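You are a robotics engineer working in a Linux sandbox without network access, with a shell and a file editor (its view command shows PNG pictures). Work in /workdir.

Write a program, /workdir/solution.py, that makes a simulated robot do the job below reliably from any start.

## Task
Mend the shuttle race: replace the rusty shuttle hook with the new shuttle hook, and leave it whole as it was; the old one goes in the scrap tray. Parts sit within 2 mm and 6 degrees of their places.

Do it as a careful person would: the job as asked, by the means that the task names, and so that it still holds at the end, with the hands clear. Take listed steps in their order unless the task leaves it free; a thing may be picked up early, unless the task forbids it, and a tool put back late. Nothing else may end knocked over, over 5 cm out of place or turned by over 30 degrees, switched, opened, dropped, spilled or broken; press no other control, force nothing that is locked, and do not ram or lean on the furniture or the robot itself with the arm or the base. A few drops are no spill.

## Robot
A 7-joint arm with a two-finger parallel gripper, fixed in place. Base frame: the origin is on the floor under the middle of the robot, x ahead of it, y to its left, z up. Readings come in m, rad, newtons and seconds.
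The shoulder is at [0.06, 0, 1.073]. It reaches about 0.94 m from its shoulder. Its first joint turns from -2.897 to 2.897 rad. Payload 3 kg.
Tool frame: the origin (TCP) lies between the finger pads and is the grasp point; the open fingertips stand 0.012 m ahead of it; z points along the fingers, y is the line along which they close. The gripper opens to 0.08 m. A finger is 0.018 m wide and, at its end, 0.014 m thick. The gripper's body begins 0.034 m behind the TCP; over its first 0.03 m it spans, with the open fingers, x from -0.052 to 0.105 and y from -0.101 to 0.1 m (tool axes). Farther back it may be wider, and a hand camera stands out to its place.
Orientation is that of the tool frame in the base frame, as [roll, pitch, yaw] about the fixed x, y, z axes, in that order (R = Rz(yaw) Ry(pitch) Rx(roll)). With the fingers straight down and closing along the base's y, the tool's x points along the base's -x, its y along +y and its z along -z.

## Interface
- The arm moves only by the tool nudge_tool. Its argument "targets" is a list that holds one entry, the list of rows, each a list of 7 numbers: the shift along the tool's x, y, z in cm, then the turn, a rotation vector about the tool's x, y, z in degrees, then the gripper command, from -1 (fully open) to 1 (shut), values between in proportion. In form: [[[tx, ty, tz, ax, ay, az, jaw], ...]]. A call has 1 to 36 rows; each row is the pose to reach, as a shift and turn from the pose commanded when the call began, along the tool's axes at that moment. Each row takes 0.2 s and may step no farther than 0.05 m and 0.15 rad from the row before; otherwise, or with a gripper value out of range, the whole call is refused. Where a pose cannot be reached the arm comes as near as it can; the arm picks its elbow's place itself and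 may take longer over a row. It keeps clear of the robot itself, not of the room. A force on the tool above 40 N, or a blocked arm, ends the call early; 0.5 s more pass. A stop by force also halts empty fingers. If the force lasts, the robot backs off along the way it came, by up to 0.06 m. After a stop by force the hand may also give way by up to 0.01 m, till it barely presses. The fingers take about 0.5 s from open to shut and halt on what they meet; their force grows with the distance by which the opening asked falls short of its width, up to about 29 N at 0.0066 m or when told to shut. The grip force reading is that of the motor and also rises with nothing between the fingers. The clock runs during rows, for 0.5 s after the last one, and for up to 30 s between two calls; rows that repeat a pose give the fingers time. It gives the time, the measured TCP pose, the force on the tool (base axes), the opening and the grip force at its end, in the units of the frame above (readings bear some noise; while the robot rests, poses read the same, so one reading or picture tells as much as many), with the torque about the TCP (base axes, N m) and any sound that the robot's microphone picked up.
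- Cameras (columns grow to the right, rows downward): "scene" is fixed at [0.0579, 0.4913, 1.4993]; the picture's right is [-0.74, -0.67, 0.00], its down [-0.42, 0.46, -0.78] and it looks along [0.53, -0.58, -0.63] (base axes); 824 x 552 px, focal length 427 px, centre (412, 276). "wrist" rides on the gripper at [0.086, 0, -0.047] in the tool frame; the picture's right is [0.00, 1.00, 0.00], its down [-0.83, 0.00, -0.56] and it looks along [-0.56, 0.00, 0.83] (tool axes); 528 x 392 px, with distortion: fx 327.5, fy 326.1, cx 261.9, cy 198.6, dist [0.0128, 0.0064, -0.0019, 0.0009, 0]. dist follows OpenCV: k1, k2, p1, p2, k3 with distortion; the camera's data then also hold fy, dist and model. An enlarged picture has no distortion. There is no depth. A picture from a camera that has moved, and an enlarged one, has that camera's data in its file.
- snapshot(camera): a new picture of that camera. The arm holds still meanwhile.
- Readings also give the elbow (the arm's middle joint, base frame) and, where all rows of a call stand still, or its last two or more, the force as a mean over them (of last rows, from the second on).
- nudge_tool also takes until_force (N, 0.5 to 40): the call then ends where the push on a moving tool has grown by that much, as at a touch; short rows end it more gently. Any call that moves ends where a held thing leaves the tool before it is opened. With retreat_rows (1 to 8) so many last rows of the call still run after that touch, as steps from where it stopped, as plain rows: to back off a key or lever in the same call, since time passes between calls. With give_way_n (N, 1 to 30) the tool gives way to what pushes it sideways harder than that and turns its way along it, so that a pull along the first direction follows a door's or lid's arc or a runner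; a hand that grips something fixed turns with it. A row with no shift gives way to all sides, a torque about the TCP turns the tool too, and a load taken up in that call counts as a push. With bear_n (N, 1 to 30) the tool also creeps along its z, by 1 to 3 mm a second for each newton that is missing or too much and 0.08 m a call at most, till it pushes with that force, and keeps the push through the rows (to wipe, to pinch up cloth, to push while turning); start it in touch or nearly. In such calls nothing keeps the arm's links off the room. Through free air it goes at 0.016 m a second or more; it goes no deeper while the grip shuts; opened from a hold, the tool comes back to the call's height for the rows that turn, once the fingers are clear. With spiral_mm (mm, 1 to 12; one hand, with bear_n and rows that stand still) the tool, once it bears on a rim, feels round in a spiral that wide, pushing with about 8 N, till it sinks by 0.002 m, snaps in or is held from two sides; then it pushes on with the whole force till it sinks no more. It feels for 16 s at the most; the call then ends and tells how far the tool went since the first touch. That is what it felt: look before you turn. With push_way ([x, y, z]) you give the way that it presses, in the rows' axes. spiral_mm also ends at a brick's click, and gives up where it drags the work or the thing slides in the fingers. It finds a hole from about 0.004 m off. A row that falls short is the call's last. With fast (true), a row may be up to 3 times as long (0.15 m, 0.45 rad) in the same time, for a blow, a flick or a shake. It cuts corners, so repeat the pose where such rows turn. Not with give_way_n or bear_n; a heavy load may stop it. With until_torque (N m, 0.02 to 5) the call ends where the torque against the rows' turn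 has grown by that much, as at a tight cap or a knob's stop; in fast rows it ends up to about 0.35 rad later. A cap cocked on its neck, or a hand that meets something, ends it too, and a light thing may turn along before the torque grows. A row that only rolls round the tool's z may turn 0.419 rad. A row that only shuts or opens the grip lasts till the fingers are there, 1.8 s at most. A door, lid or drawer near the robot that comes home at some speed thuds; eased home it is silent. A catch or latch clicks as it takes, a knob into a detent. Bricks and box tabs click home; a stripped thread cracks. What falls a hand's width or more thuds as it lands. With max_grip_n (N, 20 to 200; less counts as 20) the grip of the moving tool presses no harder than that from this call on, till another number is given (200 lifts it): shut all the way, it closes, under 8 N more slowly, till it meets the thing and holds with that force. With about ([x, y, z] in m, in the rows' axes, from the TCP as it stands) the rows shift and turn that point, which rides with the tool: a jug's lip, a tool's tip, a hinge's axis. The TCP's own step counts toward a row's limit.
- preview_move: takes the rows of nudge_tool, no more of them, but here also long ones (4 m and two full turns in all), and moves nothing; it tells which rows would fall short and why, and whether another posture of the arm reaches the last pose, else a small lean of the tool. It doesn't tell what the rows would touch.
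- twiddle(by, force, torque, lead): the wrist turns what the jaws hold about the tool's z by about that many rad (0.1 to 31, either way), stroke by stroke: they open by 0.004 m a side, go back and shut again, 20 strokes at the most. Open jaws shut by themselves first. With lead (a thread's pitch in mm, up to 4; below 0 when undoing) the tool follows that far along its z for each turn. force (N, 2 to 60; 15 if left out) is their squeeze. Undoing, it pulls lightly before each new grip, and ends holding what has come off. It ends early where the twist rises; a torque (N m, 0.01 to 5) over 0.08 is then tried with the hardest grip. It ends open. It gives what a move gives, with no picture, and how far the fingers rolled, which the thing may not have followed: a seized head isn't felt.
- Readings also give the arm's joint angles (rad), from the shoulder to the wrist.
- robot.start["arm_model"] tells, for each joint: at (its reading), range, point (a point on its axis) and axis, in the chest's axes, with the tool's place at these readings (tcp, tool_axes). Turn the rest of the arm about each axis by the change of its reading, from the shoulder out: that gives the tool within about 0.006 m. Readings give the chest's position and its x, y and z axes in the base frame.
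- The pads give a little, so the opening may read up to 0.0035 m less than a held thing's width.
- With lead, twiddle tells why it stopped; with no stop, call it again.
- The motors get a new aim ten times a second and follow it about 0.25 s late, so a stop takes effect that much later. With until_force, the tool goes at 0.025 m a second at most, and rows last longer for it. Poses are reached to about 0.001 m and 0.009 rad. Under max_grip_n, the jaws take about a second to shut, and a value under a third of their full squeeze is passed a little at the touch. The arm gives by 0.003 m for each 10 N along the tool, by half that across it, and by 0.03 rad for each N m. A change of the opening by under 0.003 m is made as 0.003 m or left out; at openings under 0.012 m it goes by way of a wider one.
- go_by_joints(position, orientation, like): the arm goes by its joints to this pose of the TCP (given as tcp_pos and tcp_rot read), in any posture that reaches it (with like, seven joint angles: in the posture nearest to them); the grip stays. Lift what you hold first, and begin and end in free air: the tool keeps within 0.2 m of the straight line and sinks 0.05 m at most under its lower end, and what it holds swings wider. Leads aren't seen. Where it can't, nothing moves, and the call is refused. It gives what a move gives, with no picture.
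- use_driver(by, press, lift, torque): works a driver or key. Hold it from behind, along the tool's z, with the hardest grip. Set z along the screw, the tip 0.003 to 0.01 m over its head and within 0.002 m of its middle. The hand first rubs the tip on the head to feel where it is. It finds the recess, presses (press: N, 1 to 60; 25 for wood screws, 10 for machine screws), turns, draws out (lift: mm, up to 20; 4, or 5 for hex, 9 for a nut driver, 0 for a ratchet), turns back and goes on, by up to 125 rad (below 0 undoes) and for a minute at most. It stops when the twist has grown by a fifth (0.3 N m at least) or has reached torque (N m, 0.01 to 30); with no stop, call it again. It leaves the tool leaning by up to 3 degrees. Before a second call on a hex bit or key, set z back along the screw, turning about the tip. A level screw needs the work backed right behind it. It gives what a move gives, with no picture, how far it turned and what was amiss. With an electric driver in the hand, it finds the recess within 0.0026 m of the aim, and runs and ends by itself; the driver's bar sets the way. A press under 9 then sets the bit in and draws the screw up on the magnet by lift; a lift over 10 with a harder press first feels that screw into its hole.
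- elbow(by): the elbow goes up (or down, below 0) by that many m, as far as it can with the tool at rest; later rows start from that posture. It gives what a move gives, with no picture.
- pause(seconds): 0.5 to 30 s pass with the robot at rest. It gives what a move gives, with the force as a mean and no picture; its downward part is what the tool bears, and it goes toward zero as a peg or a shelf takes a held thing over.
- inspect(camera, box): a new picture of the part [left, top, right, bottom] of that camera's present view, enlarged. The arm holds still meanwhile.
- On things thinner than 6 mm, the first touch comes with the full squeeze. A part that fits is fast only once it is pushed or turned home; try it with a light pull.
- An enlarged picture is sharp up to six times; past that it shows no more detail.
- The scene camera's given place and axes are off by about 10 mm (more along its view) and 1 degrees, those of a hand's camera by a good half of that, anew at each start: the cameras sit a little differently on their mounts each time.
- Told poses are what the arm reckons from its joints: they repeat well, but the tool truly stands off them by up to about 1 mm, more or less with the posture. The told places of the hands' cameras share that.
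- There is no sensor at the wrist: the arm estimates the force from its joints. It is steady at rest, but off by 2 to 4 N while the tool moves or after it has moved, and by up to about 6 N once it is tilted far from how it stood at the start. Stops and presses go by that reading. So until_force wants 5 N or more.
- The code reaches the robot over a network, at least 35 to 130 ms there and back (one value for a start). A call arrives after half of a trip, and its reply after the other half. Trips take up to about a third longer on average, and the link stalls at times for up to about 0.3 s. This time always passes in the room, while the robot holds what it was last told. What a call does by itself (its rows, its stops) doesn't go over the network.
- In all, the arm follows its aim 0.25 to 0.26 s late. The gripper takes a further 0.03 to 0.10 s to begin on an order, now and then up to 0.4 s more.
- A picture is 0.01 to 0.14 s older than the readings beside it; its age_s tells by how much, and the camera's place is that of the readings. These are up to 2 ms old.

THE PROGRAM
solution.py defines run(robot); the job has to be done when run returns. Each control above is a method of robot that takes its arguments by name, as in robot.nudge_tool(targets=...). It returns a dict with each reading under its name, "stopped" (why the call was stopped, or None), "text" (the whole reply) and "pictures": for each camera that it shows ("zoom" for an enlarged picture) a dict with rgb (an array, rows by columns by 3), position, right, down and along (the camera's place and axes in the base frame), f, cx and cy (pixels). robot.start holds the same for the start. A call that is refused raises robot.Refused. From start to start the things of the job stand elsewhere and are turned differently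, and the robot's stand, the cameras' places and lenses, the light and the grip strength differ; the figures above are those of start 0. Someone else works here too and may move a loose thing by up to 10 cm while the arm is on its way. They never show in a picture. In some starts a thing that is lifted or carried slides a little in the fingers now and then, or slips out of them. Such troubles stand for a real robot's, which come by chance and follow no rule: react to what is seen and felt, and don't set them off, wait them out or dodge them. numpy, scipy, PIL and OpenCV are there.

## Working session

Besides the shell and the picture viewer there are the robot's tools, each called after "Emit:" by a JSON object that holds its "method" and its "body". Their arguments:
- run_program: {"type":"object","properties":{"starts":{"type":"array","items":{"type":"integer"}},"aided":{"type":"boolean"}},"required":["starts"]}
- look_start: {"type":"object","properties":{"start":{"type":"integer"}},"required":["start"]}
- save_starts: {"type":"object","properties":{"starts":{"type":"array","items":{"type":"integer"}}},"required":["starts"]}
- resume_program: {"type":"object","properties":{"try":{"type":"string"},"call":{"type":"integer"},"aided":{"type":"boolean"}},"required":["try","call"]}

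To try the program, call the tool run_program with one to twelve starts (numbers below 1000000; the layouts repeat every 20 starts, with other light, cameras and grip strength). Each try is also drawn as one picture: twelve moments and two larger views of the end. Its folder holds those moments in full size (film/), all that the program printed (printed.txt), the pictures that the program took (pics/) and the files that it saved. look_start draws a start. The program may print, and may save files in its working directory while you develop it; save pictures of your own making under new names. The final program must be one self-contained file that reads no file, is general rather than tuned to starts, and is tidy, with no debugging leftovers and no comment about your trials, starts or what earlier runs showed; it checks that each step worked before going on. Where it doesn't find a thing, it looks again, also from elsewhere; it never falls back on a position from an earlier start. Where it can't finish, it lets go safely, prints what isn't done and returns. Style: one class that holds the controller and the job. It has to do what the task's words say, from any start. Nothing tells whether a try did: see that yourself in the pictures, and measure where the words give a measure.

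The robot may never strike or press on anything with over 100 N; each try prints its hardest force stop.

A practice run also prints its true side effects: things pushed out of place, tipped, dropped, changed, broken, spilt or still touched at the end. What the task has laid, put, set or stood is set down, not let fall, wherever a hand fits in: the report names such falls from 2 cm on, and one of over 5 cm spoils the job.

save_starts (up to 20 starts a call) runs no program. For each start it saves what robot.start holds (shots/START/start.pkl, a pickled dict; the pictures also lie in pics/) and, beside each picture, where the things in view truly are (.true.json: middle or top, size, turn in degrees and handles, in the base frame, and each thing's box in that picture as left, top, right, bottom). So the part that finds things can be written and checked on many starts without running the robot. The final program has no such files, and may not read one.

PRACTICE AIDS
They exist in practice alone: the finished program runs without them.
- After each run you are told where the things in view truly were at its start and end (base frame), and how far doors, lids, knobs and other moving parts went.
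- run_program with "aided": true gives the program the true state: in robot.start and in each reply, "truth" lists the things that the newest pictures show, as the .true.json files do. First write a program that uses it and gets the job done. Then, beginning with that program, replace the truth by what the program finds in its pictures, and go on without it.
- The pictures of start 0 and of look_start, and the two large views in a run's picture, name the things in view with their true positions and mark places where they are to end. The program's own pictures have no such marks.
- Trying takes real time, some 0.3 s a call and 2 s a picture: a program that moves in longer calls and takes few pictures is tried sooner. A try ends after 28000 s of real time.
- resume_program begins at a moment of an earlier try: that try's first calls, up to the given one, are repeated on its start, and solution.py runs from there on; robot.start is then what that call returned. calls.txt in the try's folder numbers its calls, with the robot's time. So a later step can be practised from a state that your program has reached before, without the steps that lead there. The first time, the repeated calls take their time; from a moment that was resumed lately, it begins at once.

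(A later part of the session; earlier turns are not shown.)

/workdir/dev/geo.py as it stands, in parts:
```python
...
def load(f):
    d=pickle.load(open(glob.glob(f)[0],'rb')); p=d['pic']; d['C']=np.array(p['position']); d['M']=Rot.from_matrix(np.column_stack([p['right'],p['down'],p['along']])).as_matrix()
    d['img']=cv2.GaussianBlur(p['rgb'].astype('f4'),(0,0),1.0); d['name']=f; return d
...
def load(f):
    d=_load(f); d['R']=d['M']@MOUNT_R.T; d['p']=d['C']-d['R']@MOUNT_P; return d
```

```bash
cd /workdir; ls; ls dev; ls runs; cat dev/lib0.py; cat dev/geo.py
```

```text
dev
pics
runs
shots
solution.py
start0
a.png
b.png
c1.py
c2.py
e1.py
e10.py
e11.py
e12.py
e13.py
e2.py
e3.py
e4.py
e5.py
e6.py
e7.py
e8.py
e9.py
g1.py
g2.py
g3.py
g4.py
g5.py
g6.py
g7.py
g8.py
g9.py
geo.py
lib0.py
mont.py
ov.py
ov0.jpg
ov1.jpg
ov2.jpg
ov3.jpg
ov4.jpg
par3.pkl
par7.pkl
002_start1
003_start9
004_start11
005_start11
006_start11
007_start11
008_start5
009_start11
010_start2
011_start11
012_start11
013_start9
014_start0
015_start5
016_start5
017_start0
017_start1
017_start2
017_start3
017_start4
017_start5
017_start6
017_start7
017_start8
017_start9
import numpy as np, cv2, pickle
from scipy.spatial.transform import Rotation as Rot

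def down(a, lean=0.0):
    x=np.array([np.cos(a),np.sin(a),0]); z=np.array([0,0,-1.]); R=np.column_stack([x,np.cross(z,x),z])
    return R@Rot.from_rotvec([0,lean,0]).as_matrix()
def wrap(a): return (a+np.pi)%(2*np.pi)-np.pi

class Dev:
    def __init__(s, robot):
        s.robot=robot; s.take(robot.start); s.jaw=1-2*min(s.width,0.08)/0.08; s.n=0; s.truth={}; s.tr(robot.start); s.log=[]
    def tr(s,r):
        t=r.get('truth')
        if not t: return
        if isinstance(t,dict):
            t=t.get('things') or sum([ (v['things'] if isinstance(v,dict) else v) for v in t.values()],[])
        for k in t: s.truth[k['name']]=k
    def take(s,r):
        if 'tcp_pos' in r:
            s.p=np.array(r['tcp_pos']); s.R=Rot.from_euler('xyz',r['tcp_rot']).as_matrix(); s.width=r['gripper_width']; s.q=np.array(r['joint angles']); s.r=r
        return r
    def rows(s,p,R,step,turn,jaw,via=None):
        d=s.R.T@(p-s.p); w=Rot.from_matrix(s.R.T@R).as_rotvec()
        n=int(max(1,np.ceil(np.linalg.norm(d)/step),np.ceil(np.linalg.norm(w)/turn)))
        return [[*(d*100*k/n),*(np.degrees(w)*k/n),jaw] for k in range(1,n+1)]
    def move(s,p,R=None,step=0.03,turn=0.12,**kw):
        R=s.R if R is None else R; p=np.array(p,float)
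        while True:
            rows=s.rows(p,R,step,turn,s.jaw)
            r=s.take(s.robot.nudge_tool(targets=[[[float(v) for v in x] for x in rows[:36]]],**kw))
            if len(rows)<=36 or r['stopped']: break
        e=(s.p-p)*1000; w=np.degrees(Rot.from_matrix(s.R@R.T).as_rotvec())
        print('move',np.round(p,4),'err mm',np.round(e,1),'deg',np.round(w,2),'F',r['force'],'w',s.width,'q',np.round(s.q,2),r['stopped'] or '')
        return r
    def grip(s,w,n=1,**kw):
        s.jaw=float(np.clip(1-2*w/0.08,-1,1))
        r=s.take(s.robot.nudge_tool(targets=[[[0,0,0,0,0,0,s.jaw]]*n],**kw))
        print('grip',w,'->',s.width,r['grip_force'],r['force'],r['stopped'],np.round(s.p,4))
        return r
    def heading(s): return np.arctan2(s.R[1,0],s.R[0,0])
    def turn_to(s,p,a,lean=0.0):
        az0=np.arctan2(s.p[1],s.p[0]-0.06); az1=np.arctan2(p[1],p[0]-0.06)
        rel=lambda v:(v-np.radians(45))%(2*np.pi)+np.radians(45)
        a0=az0+rel(s.heading()-az0); a1=az1+rel(a-az1)
        n=int(np.ceil(abs(a1-a0)/2.0)) or 1; p0=s.p.copy()
        for k in range(1,n+1):
            s.move(p0+(np.array(p)-p0)*k/n,down(a0+(a1-a0)*k/n,lean*k/n))
    def snap(s,tag,cam='wrist'):
        r=s.robot.snapshot(camera=cam); s.tr(r); s.take(r)
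        pic=r['pictures'][cam]; s.store(tag,pic); return pic
    def store(s,tag,pic):
        s.n+=1
        pickle.dump(dict(pic=pic,p=s.p,R=s.R,q=s.q,w=s.width,truth=dict(s.truth)),open(f'v{s.n:03d}_{tag}.pkl','wb'))
    def cam(s):
        C=s.p+s.R@np.array([0.086,0,-0.047]); M=s.R@np.array([[0,1,0],[-0.826,0,-0.564],[-0.564,0,0.826]]).T
        return C,M
    def zoom(s,tag,X,half):
        C,M=s.cam(); c=M.T@(np.array(X)-C); u=262+327*c[0]/c[2]; v=198+327*c[1]/c[2]; h=half*327/c[2]
        h=min(h,195); w=min(h*528/392,263)
        u=np.clip(u,w,528-w); v=np.clip(v,h,392-h)
        r=s.robot.inspect(camera='wrist',box=[int(u-w),int(v-h),int(u+w),int(v+h)]); s.tr(r)
        pic=r['pictures']['zoom']; s.store(tag,pic); return pic
    def look_pose(s,X,a,dist,lean=0.0):
        R=down(a,lean); al=R@np.array([-0.564,0,0.826])
        return np.array(X)-al*dist-R@np.array([0.086,0,-0.047])
import pickle,glob,numpy as np,cv2
from scipy.spatial.transform import Rotation as Rot
from scipy.optimize import least_squares
from scipy.ndimage import map_coordinates
from PIL import Image
def load(f):
    d=pickle.load(open(glob.glob(f)[0],'rb')); p=d['pic']; d['C']=np.array(p['position']); d['M']=Rot.from_matrix(np.column_stack([p['right'],p['down'],p['along']])).as_matrix()
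    d['img']=cv2.GaussianBlur(p['rgb'].astype('f4'),(0,0),1.0); d['name']=f; return d
def proj(d,X,cal):
    p=d['pic']; C=d['C']+d['M']@cal[:3]; M=d['M']@Rot.from_rotvec(cal[3:6]).as_matrix()
    c=(X-C)@M; k=1+(cal[6] if len(cal)>6 else 0)
    return np.stack([p['cx']-.5+k*p['f']*c[...,0]/c[...,2],p['cy']-.5+k*p.get('fy',p['f'])*c[...,1]/c[...,2]],-1)
def arc(r,z,a0=0,a1=360,n=72,c=(0,0)):
    t=np.radians(a0+(a1-a0)*(np.arange(n)+.5)/n)
    return np.stack([c[0]+r*np.cos(t),c[1]+r*np.sin(t),z+0*t],-1),np.stack([-np.sin(t),np.cos(t),0*t],-1)
def seg(a,b,n=12):
    a=np.array(a,float);b=np.array(b,float);t=((np.arange(n)+.5)/n)[:,None]
    return a+(b-a)*t,np.tile((b-a)/np.linalg.norm(b-a),(n,1))
def edges(d,uv,nrm,reach):
    k=np.arange(-reach-1,reach+1.01,0.5); tn=np.stack([-nrm[:,1],nrm[:,0]],-1)
    prof=0
    for o in (-1.5,0,1.5):
        P=uv[:,None]+nrm[:,None]*k[None,:,None]+o*tn[:,None]
        prof=prof+cv2.remap(d['img'],P[...,0].astype('f4'),P[...,1].astype('f4'),cv2.INTER_LINEAR,borderMode=cv2.BORDER_REPLICATE)/3
    g=np.linalg.norm(prof[:,2:]-prof[:,:-2],axis=-1); k=k[1:-1]
    sc=g*np.exp(-0.5*(k/(0.7*reach))**2); pk=(g[:,1:-1]>=g[:,2:])&(g[:,1:-1]>=g[:,:-2])
    i=np.argmax(sc[:,1:-1]*pk,1)+1; r=np.arange(len(i)); a,b,c=g[r,i-1],g[r,i],g[r,i+1]
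    off=k[i]+0.25*(a-c)/np.minimum(a-2*b+c,-1e-6)
    H,W=d['img'].shape[:2]
    ok=pk[r,i-1]&(b>3)&(uv[:,0]>3)&(uv[:,1]>3)&(uv[:,0]<W-4)&(uv[:,1]<H-4)
    return np.where(ok,off,0),ok
def ortho(d,cal,c,z,half,res,psi=0):
    g=np.arange(-half,half,res); X,Y=np.meshgrid(g,-g); cs,sn=np.cos(psi),np.sin(psi)
    uv=proj(d,np.stack([c[0]+cs*X-sn*Y,c[1]+sn*X+cs*Y,z+0*X],-1),cal).astype('f4')
    return cv2.remap(d['pic']['rgb'],uv[...,0],uv[...,1],cv2.INTER_CUBIC)
def fit(views,model,par,free,reaches=(25,15,8,5,3,3),prior={}):
    par=dict(par)
    for reach in reaches:
        obs=[]
        for d in views:
            X,T,cal=model(d,par); uv=proj(d,X,cal); t=proj(d,X+T*1e-4,cal)-uv; t/=np.linalg.norm(t,axis=1,keepdims=True)
            n=np.stack([-t[:,1],t[:,0]],-1); off,ok=edges(d,uv,n,reach); obs.append((uv+n*off[:,None],n,ok))
        def res(v):
            q=dict(par); q.update(zip(free,v)); out=[]
            for d,(e,n,ok) in zip(views,obs):
                X,T,cal=model(d,q); out.append((((proj(d,X,cal)-e)*n).sum(1))[ok])
            out.append([ (q[k]-m)/s for k,(m,s) in prior.items()])
            return np.concatenate(out)
        r=least_squares(res,[par[k] for k in free],loss='cauchy',f_scale=max(0.5,reach/6),diff_step=None,max_nfev=15)
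        par.update(zip(free,r.x))
    print('mad',np.median(np.abs(r.fun)),len(r.fun)); return par
def draw(d,model,par):
    X,T,cal=model(d,par); im=cv2.resize(d['pic']['rgb'],None,fx=1.5,fy=1.5,interpolation=cv2.INTER_CUBIC)
    for u,v in proj(d,X,cal): cv2.circle(im,(int(((u+.5)*1.5-.5)*16),int(((v+.5)*1.5-.5)*16)),18,(255,0,0),-1,cv2.LINE_AA,4)
    return im
def grid(ims,cols,f):
    while len(ims)%cols: ims.append(np.zeros_like(ims[0]))
    Image.fromarray(np.vstack([np.hstack(ims[i:i+cols]) for i in range(0,len(ims),cols)])).save(f)
MOUNT_R=Rot.from_euler('xyz',[-34.2,0,90],degrees=True).as_matrix(); MOUNT_P=np.array([0.0857,0,-0.0473])
_load=load
def load(f):
    d=_load(f); d['R']=d['M']@MOUNT_R.T; d['p']=d['C']-d['R']@MOUNT_P; return d
```

View /workdir/start0/pics/000_scene.png

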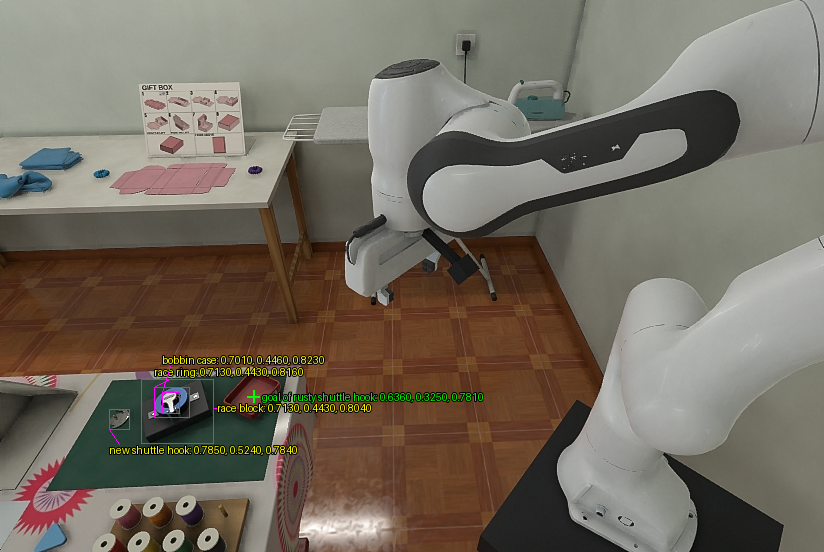

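```bash
cd /workdir; cat dev/e13.py; echo ------; cat dev/g7.py; echo -----; cat dev/g9.py; echo ----; cat dev/g3.py; cat dev/mont.py; ls runs/017_start0 runs/017_start0/pics
```

```text
def run(robot):
    s=Dev(robot)
    def wide(tag):
        r=robot.inspect(camera='wrist',box=[0,0,528,392]); s.tr(r); s.store(tag,r['pictures']['zoom'])
    P=lambda z,X:np.array([X[0],X[1],z])
    sc=robot.start['pictures']['scene']
    hsv=cv2.cvtColor(cv2.GaussianBlur(sc['rgb'],(0,0),1.0),cv2.COLOR_RGB2HSV).astype(int)
    m=((hsv[...,0]>=52)&(hsv[...,0]<=92)&(hsv[...,1]>55)&(hsv[...,2]<150)).astype(np.uint8)
    g=np.arange(-1,1,0.004); X,Y=np.meshgrid(g,g); D=np.stack([X,Y,0.78+0*X],-1)-sc['position']; z=np.maximum(D@sc['along'],1e-3)
    M=cv2.remap(m,(sc['cx']+sc['f']*(D@sc['right'])/z).astype('f4'),(sc['cy']+sc['f']*(D@sc['down'])/z).astype('f4'),cv2.INTER_NEAREST)
    M=cv2.morphologyEx(M,cv2.MORPH_OPEN,np.ones((4,4),np.uint8))
    n,lab,st,ce=cv2.connectedComponentsWithStats(M); i=1+np.argmax(st[1:,4]); print(np.sort(st[1:,4])[::-1][:4]*16/100)
    (cx,cy),wh,ang=cv2.minAreaRect(np.column_stack([X[lab==i],Y[lab==i]]).astype('f4')*1000); c=np.array([cx,cy])/1000; print('mat',c,wh,ang)
    S=np.array([0.06,0]); az=np.arctan2(c[1],c[0]-0.06); u=np.array([np.cos(az),np.sin(az)]); t=np.array([-u[1],u[0]])
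    s.move(P(max(1.09,s.p[2]),s.p))
    s.turn_to(P(1.09,c-0.10*u-0.02*t),az+np.pi); wide('ov')
    s.move(P(1.09,c-0.10*u+0.02*t)); wide('ov')
    s.move(P(1.09,c-0.06*u)); wide('ov')
    b=s.truth['race block']; B=np.array(b['centre'])+[0,0,0.016]; a=np.radians(b['yaw']-90)
    s.turn_to(P(1.0,c),a)
    s.move(P(0.92,c),down(a)); wide('mid')
    s.zoom('fopen',s.p+s.R@[0.009,0,0.0],0.046); s.grip(0.012,4); s.zoom('fshut',s.p+s.R@[0.009,0,0],0.018); s.grip(0.08,4)
    R=down(a)
    for off in ([0,0,0.085],[0,0,0.05],[0,0,0.17]):
        p=B+off; 
        if off[2]>0.1: p=p-0.05*u
        s.move(p,R); robot.pause(seconds=0.5); s.zoom('block',B,0.045)
    s.move(P(0.92,c),R)
    for n,z,h in (('new shuttle hook',0.781,0.03),('race scrap',0.79,0.07)):
        if n not in s.truth: continue
        X=np.array(s.truth[n].get('centre',s.truth[n].get('top'))); r=np.linalg.norm(X[:2]-S)
        if r>0.79: continue
        s.move(P(0.875,X),R); s.zoom(n.split()[-1],P(z,X),h); s.move(P(0.89,X),R)
------
from g2 import *
par=pickle.load(open('par3.pkl','rb'))
Bv=V
Fv=[load(f'../runs/007_start11/v0{k}*') for k in ('11','10','13')]+[load('../runs/005_start11/v007*'),load('../runs/006_start11/v006*'),load('../runs/006_start11/v003*')]
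Fv[0]['w']=Fv[1]['w']=0.08
for i,d in enumerate(Fv): d['fi']=i
def fmodel(d,p):
    h=d['w']*500+p.get(f'h{d["fi"]}',0); L=[]
    for s,k in ((1,'r'),(-1,'l')):
        g=lambda n:p[n+k]
        L+=[seg((8.75,s*(h+g('ya')),-4.5),(8.75,s*(h+g('yb')),8),14),   # pad / finger on the side face
            seg((8.75,s*(h+1),g('zb')),(8.75,s*(h+6),g('zc')),8),   # back edge of pad
            seg((7,s*(h+g('yc')),-7.0),(-5,s*(h+g('yd')),-7.0),12), # pad / finger on the back face
            seg((8.75,s*(h+2),g('zt')),(8.75,s*(h+7),g('zu')),8)]
    X=np.vstack([l[0] for l in L]);T=np.vstack([l[1] for l in L])
    return d['p']+(X+[p['fx'],p['fy'],0])@d['R'].T/1e3,T@d['R'].T,calv(p)
both=lambda d,p:fmodel(d,p) if 'fi' in d else model(d,p)
if __name__=='__main__':
    for k in 'rl': par.update({'ya'+k:8.,'yb'+k:8.,'zb'+k:-6.5,'zc'+k:-6.5,'yc'+k:6.7,'yd'+k:6.7,'zt'+k:11.,'zu'+k:11.})
    par.update(fx=0,fy=0,h3=0,h4=0,h5=0)
    G=[n+k for k in 'rl' for n in ('ya','yb','zb','zc','yc','yd','zt','zu')]
    par=fit(Fv,fmodel,par,['fx','fy','zbr','zbl','zcr','zcl','ztr','ztl','zur','zul'],reaches=(20,12))
    par=fit(Fv,fmodel,par,G+['fx','h3','h4','h5'],reaches=(12,8,5,3))
    print({k:round(float(par[k]),2) for k in G+['fx','fy','h3','h4','h5']})
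    pickle.dump(par,open('par7.pkl','wb'))
    grid([draw(Fv[i],fmodel,par)[:588] for i in (0,1,2,3)],2,'a.png')
-----
from g7 import *
import sys
base=pickle.load(open('par7.pkl','rb')); cal=calv(base)
r='../runs/007_start11/'
pol=lambda r,a,z:(r*np.cos(np.radians(a)),r*np.sin(np.radians(a)),z)
def run(files,geom,par,free,reaches=(10,6,4,3,3)):
    V=[load(f) for f in files]
    for i,d in enumerate(V): d['j']=i
    def m(d,p):
        j=d['j']; X,T=place(geom(p,d),p[f'x{j}'],p[f'y{j}'],p[f'psi{j}'],777+p[f'z{j}']); return X,T,cal
    P=[];pr={}
    for j in range(len(V)):
        for k in ('x','y','psi'): par[f'{k}{j}']=par[k]; P.append(f'{k}{j}')
        par[f'z{j}']=0; P.append(f'z{j}'); pr[f'z{j}']=(0,0.3); pr[f'psi{j}']=(par['psi'],2)
    par=fit(V,m,par,P,reaches=(20,12,8),prior=pr)
    par=fit(V,m,par,P+free,reaches=reaches,prior=pr)
    print({k:round(float(par[k]),2) for k in free+P}); return [draw(d,m,par)[:588] for d in V]
def hook(p,d):
    zr,zf=p['zr'],p['zf']
    return [arc(p['ro'],zr,p['a0']+2,171,50),arc(p['ri'],zr,140,171,10),arc(p['ri'],zr,p['a0']+2,5,4),arc(p['rd'],zf,142,348,50),
      seg(pol(p['ri'],p['a0'],zr),pol(p['ro'],p['a0b'],zr),6),seg(pol(p['ri'],172,zr),pol(p['rt'],p['at'],zr),10),seg(pol(p['ro'],172,zr),pol(p['ro'],183,zr),5),seg(pol(p['ro'],183,zr),pol(p['rt'],p['at'],zr),5),
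      seg(pol(p['rd'],p['w0'],zf),pol(16.5,p['w1'],zf),6),seg(pol(p['rd'],p['w2'],zf),pol(16.5,p['w3'],zf),6),arc(p['rs'],p['zs'],n=12)]
ims=run([r+f'v0{k}*' for k in (23,24,25)]+[f'../runs/004_start11/v0{k}*' for k in ('09','10','11')],hook,dict(x=248.2,y=655.3,psi=-87,zr=4.5,zf=1.5,ro=20.9,ri=17,a0=-13,a0b=-13,rd=12.3,rt=20.9,at=194,w0=-6,w1=-11,w2=134,w3=138,rs=1.1,zs=14.5),
  'zr zf ro ri a0 a0b rd rt at w0 w1 w2 w3 rs zs'.split())
def case(p,d):
    z=p['zt']
    return [arc(p['rt'],z,112,428,50),seg((p['w0'],11.5,z),(p['w1'],35,z),16),seg((-p['w0'],11.5,z),(-p['w1'],35,z),16),seg((-1.5,p['l'],z),(1.5,p['l'],z),4),
      seg((-8,p['ly'],p['lz']),(8,p['ly'],p['lz'])),seg((-8,p['ly2'],p['lz']),(8,p['ly2'],p['lz'])),seg((p['lx'],-2,p['lz']),(p['lx'],2,p['lz']),5),seg((-p['lx'],-2,p['lz']),(-p['lx'],2,p['lz']),5)]
ims2=run([r+f'v0{k}*' for k in (14,15,16)],case,dict(x=225,y=755,psi=93,zt=14.5,rt=11.1,w0=3.8,w1=2.7,l=37,ly=2.5,ly2=-2.5,lz=15.3,lx=9),'zt rt w0 w1 l ly ly2 lz lx'.split())
def bob(p,d): return [arc(p['ro'],p['zt'],n=60),arc(p['ri'],p['zt'],n=24)]
ims3=run([r+f'v0{k}*' for k in (17,18,19)],bob,dict(x=209.7,y=610.5,psi=0,zt=12,ro=10.2,ri=2.9),'ro ri'.split())
def ring(p,d): return [arc(p['ro'],p['zo'],n=80),arc(p['ri'],10,n=60)]
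ims4=run([r+f'v0{k}*' for k in (20,21,22)],ring,dict(x=240.5,y=530,psi=0,zo=9.2,ro=29,ri=17.3),'ro ri zo'.split())
grid([ims[0],ims[4],ims2[0],ims2[2],ims3[0],ims4[0]],2,'a.png')
im=Image.open('a.png'); im.resize((im.width*3//4,im.height*3//4),Image.LANCZOS).save('a.png')
----
from g2 import *
par.update(c0=1.12,c1=4.96,c2=2.85,c3=.25,c4=.32,c5=-.33,z=41.35,x=116.63,y=700.81,ez=26,sz=27.5,ex=44,sx=37,py=33.5)
F=['c0','c1','c2','c3','c4','c5','x','y','psi','ri','z','ex','ey','ez','sr','sz','sx','pr','pz','px','py']
par=fit(V,model,par,F,prior=pr,reaches=(8,5,4,3))
show=lambda p:print({k:round(float(v),2) for k,v in p.items()})
show(par)
D=[f'd{a}{i}' for i in range(9) for a in 'xyz']
par.update({k:0 for k in D}); pr2=dict(pr,**{k:(0,0.03) for k in D})
par=fit(V,model,par,F+D+['cf'],prior=pr2,reaches=(4,3,3))
show(par); pickle.dump(par,open('par3.pkl','wb'))
grid([draw(V[i],model,par) for i in (0,2,6,4)],2,'a.png')
import sys,pickle,numpy as np,cv2,os
from PIL import Image
out=sys.argv[1]; cols=int(sys.argv[2]); W=int(sys.argv[3]); ims=[]
for f in sys.argv[4:]:
    a=pickle.load(open(f,'rb'))['pic']['rgb'] if f.endswith('.pkl') else np.array(Image.open(f).convert('RGB'))
    H=int(W*392/528)
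    k=min(W/a.shape[1],H/a.shape[0]); a=cv2.resize(a,None,fx=k,fy=k,interpolation=cv2.INTER_CUBIC if k>1 else cv2.INTER_AREA)
    c=np.zeros((H,W,3),np.uint8); c[:a.shape[0],:a.shape[1]]=a[:H,:W]
    cv2.putText(c,'/'.join(f.split('/')[-2:])[-34:],(4,14),0,0.45,(255,255,0),1); ims.append(c)
while len(ims)%cols: ims.append(np.zeros_like(ims[0]))
Image.fromarray(np.vstack([np.hstack(ims[i:i+cols]) for i in range(0,len(ims),cols)])).save(out)
runs/017_start0:
calls.txt
film
film.png
pics
printed.txt
solution.py
v001_ov.pkl
v002_ov.pkl
v003_ov.pkl
v004_mid.pkl
v005_fopen.pkl
v006_fshut.pkl
v007_block.pkl
v008_block.pkl

runs/017_start0/pics:
000_scene.json
000_scene.png
000_wrist.json
000_wrist.png
003_zoom.json
003_zoom.png
006_zoom.json
006_zoom.png
008_zoom.json
008_zoom.png
013_zoom.json
013_zoom.png
014_zoom.json
014_zoom.png
016_zoom.json
016_zoom.png
021_zoom.json
021_zoom.png
024_zoom.json
024_zoom.png
```

```bash
cd /workdir; cat dev/g2.py; python3 dev/mont.py dev/a.png 3 640 runs/017_start{0,1,2,3,4,5,6,7,8}/v001_ov.pkl; python3 -c "
import pickle
d=pickle.load(open('runs/017_start0/v001_ov.pkl','rb'));print({k:(v.shape if k=='rgb' else v) for k,v in d['pic'].items()});print(d['truth'])
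d=pickle.load(open('runs/017_start0/v007_block.pkl','rb'));print({k:(v.shape if k=='rgb' else v) for k,v in d['pic'].items()})
"
```

```text
from geo import *
V=[load(f'../runs/007_start11/v00{k}*') for k in range(1,10)]
def place(L,x,y,psi,z=777):
    X=np.vstack([l[0] for l in L]);T=np.vstack([l[1] for l in L]); R=Rot.from_rotvec([0,0,np.radians(psi)]).as_matrix()
    return (X@R.T+[x,y,z])/1e3,T@R.T
def calv(p): return np.array([p['c0']/1e3,p['c1']/1e3,p['c2']/1e3,p['c3']/100,p['c4']/100,p['c5']/100,p['cf']/100])
def model(d,p):
    L=[arc(p['ri'],p['z'])]
    for s in (1,-1):
        L+=[seg((s*p['ex'],-7,p['ez']),(s*p['ex'],7,p['ez'])),seg((s*33,p['ey'],p['ez']),(s*43,p['ey'],p['ez'])),seg((s*33,-p['ey'],p['ez']),(s*43,-p['ey'],p['ez']))]
        L+=[arc(p['sr'],p['sz'],c=(s*p['sx'],0),n=20)]
        L+=[arc(p['pr'],p['pz'],c=(s*p['px'],p['py']),n=12)]
    X,T=place(L,p['x']+p.get(f'dx{d["i"]}',0),p['y']+p.get(f'dy{d["i"]}',0),p['psi'],777+p.get(f'dz{d["i"]}',0))
    return X,T,calv(p)
for i,d in enumerate(V): d['i']=i
par=dict(c0=1,c1=3,c2=0,c3=0,c4=0,c5=0,cf=0,ri=21.7,z=41,x=118,y=700.7,psi=93,ex=46,ey=8,ez=22,sr=4,sz=23.5,sx=38,pr=1,pz=55,px=6.5,py=34)
pr={**{f'c{i}':(0,1) for i in range(3)},**{f'c{i}':(0,.2) for i in range(3,6)}}
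if __name__=='__main__':
    m0=lambda d,p:(lambda r:(r[0][:72],r[1][:72],r[2]))(model(d,p))
    par=fit(V,m0,par,['c0','c1','c2','c3','c4','c5','z','x','y'],prior=pr,reaches=(12,8,5))
    print({k:round(float(v),2) for k,v in par.items()})
    grid([draw(V[i],model,par) for i in (0,2,3,4)],2,'a.png')
{'position': array([0.5477, 0.3295, 1.137 ]), 'right': array([-0.5916,  0.8062, -0.001 ]), 'down': array([0.6673, 0.4903, 0.5606]), 'along': array([ 0.4525,  0.3309, -0.8281]), 'f': 328.5, 'cx': 262.4, 'cy': 198.2, 'age_s': 0.118, 'rgb': (393, 528, 3)}
{'race block': {'name': 'race block', 'centre': [0.713, 0.443, 0.804], 'size': [0.11, 0.085, 0.055], 'yaw': 73.0, 'tilt': 0, 'foot_top_z': [0.777, 0.832]}, 'new shuttle hook': {'name': 'new shuttle hook', 'centre': [0.785, 0.524, 0.784], 'size': [0.042, 0.033, 0.014], 'yaw': 152.0, 'tilt': 0, 'foot_top_z': [0.777, 0.792]}, 'race ring': {'name': 'race ring', 'centre': [0.713, 0.443, 0.816], 'size': [0.058, 0.058, 0.01], 'yaw': 73.0, 'tilt': 0, 'foot_top_z': [0.811, 0.821]}, 'bobbin case': {'name': 'bobbin case', 'centre': [0.701, 0.446, 0.823], 'size': [0.025, 0.049, 0.015], 'yaw': 73.0, 'tilt': 0, 'foot_top_z': [0.815, 0.831]}, 'race scrap': {'name': 'race scrap', 'top': [0.636, 0.325, 0.781], 'size': [0.079, 0.069], 'yaw': -72.0}, 'rusty shuttle hook': {'name': 'rusty shuttle hook', 'centre': [0.709, 0.444, 0.82], 'size': [0.042, 0.033, 0.014], 'yaw': 73.0, 'tilt': 0, 'foot_top_z': [0.813, 0.828]}, 'scrap tray': {'name': 'scrap tray', 'centre': [0.636, 0.325, 0.787], 'size': [0.085, 0.075, 0.02], 'yaw': -72.0, 'tilt': 0, 'foot_top_z': [0.777, 0.797]}, 'thread spool': {'name': 'thread spool', 'centre': [0.536, 0.612, 0.809], 'size': [0.028, 0.028, 0.045], 'yaw': 90.0, 'tilt': 0, 'foot_top_z': [0.787, 0.832]}, 'spool rack': {'name':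 'spool rack', 'centre': [0.502, 0.544, 0.798], 'size': [0.2, 0.1, 0.047], 'yaw': -135.0, 'tilt': 0, 'foot_top_z': [0.775, 0.822]}, "tailor's chalk": {'name': "tailor's chalk", 'centre': [0.644, 0.671, 0.778], 'size': [0.041, 0.038, 0.007], 'yaw': -115.0, 'tilt': 0, 'foot_top_z': [0.775, 0.782]}}
{'position': array([0.7946, 0.4171, 0.9525]), 'right': array([-2.970e-01, -9.549e-01, -9.000e-04]), 'down': array([-0.789 ,  0.2448,  0.5635]), 'along': array([-0.5379,  0.1681, -0.8261]), 'f': 689.5, 'cx': 262.9, 'cy': 216.3, 'age_s': 0.103, 'rgb': (393, 528, 3)}
```

View /workdir/dev/a.png

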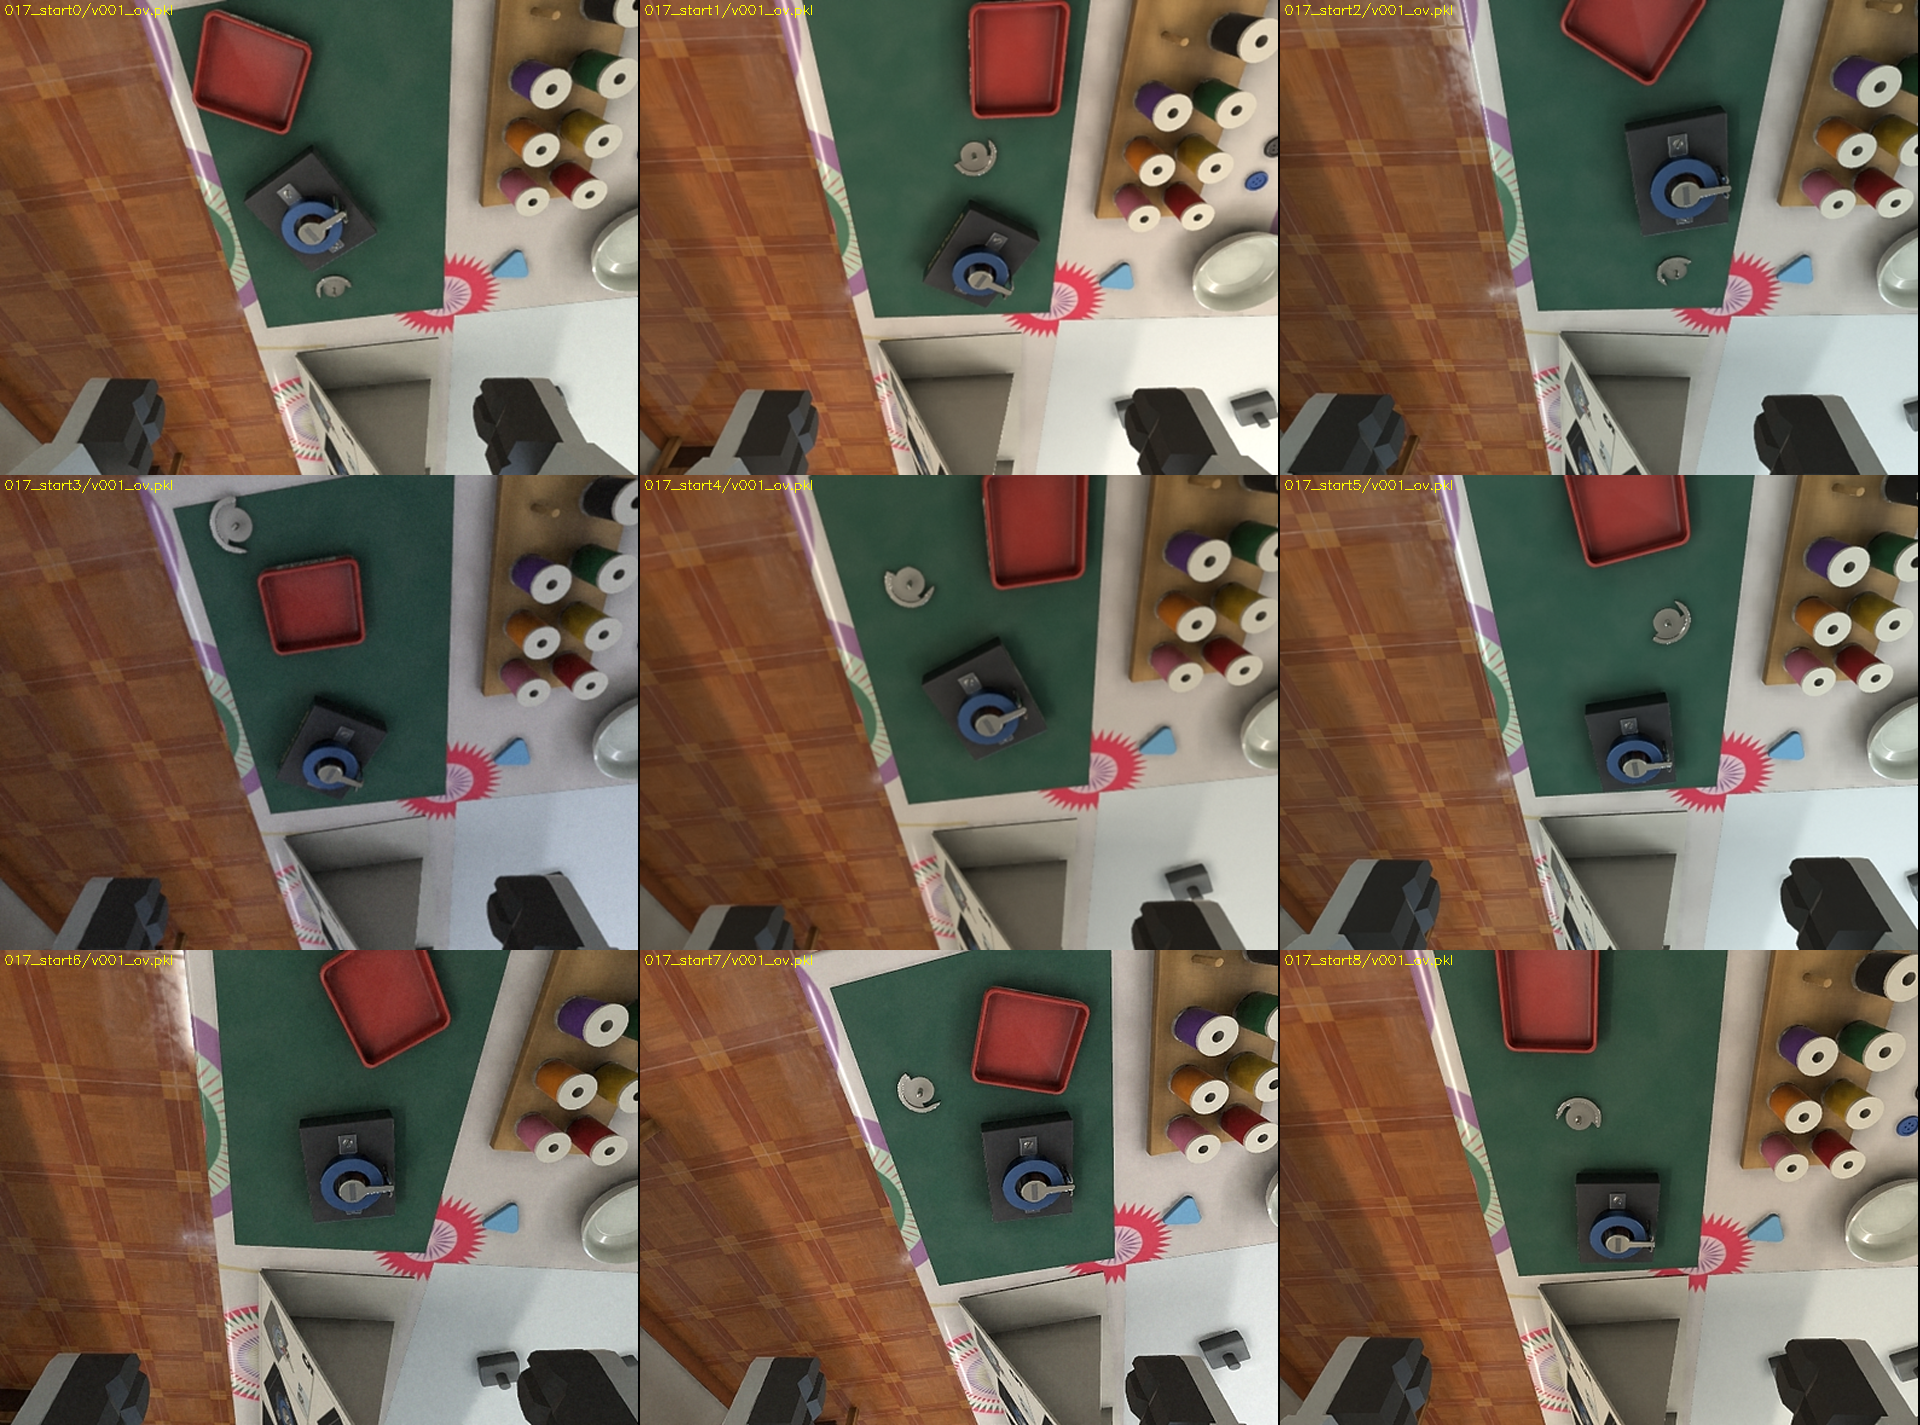

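```bash
cd /workdir; python3 dev/mont.py dev/a.png 4 480 runs/017_start{0,3,5,8}/v00{4,5,6}* runs/017_start{0,3,5,8}/v007* ; python3 dev/mont.py dev/b.png 4 480 runs/017_start{0,1,2,3,4,5,6,7}/v008* runs/017_start{1,2,4,6}/v007*
```

```text
(no output)
```

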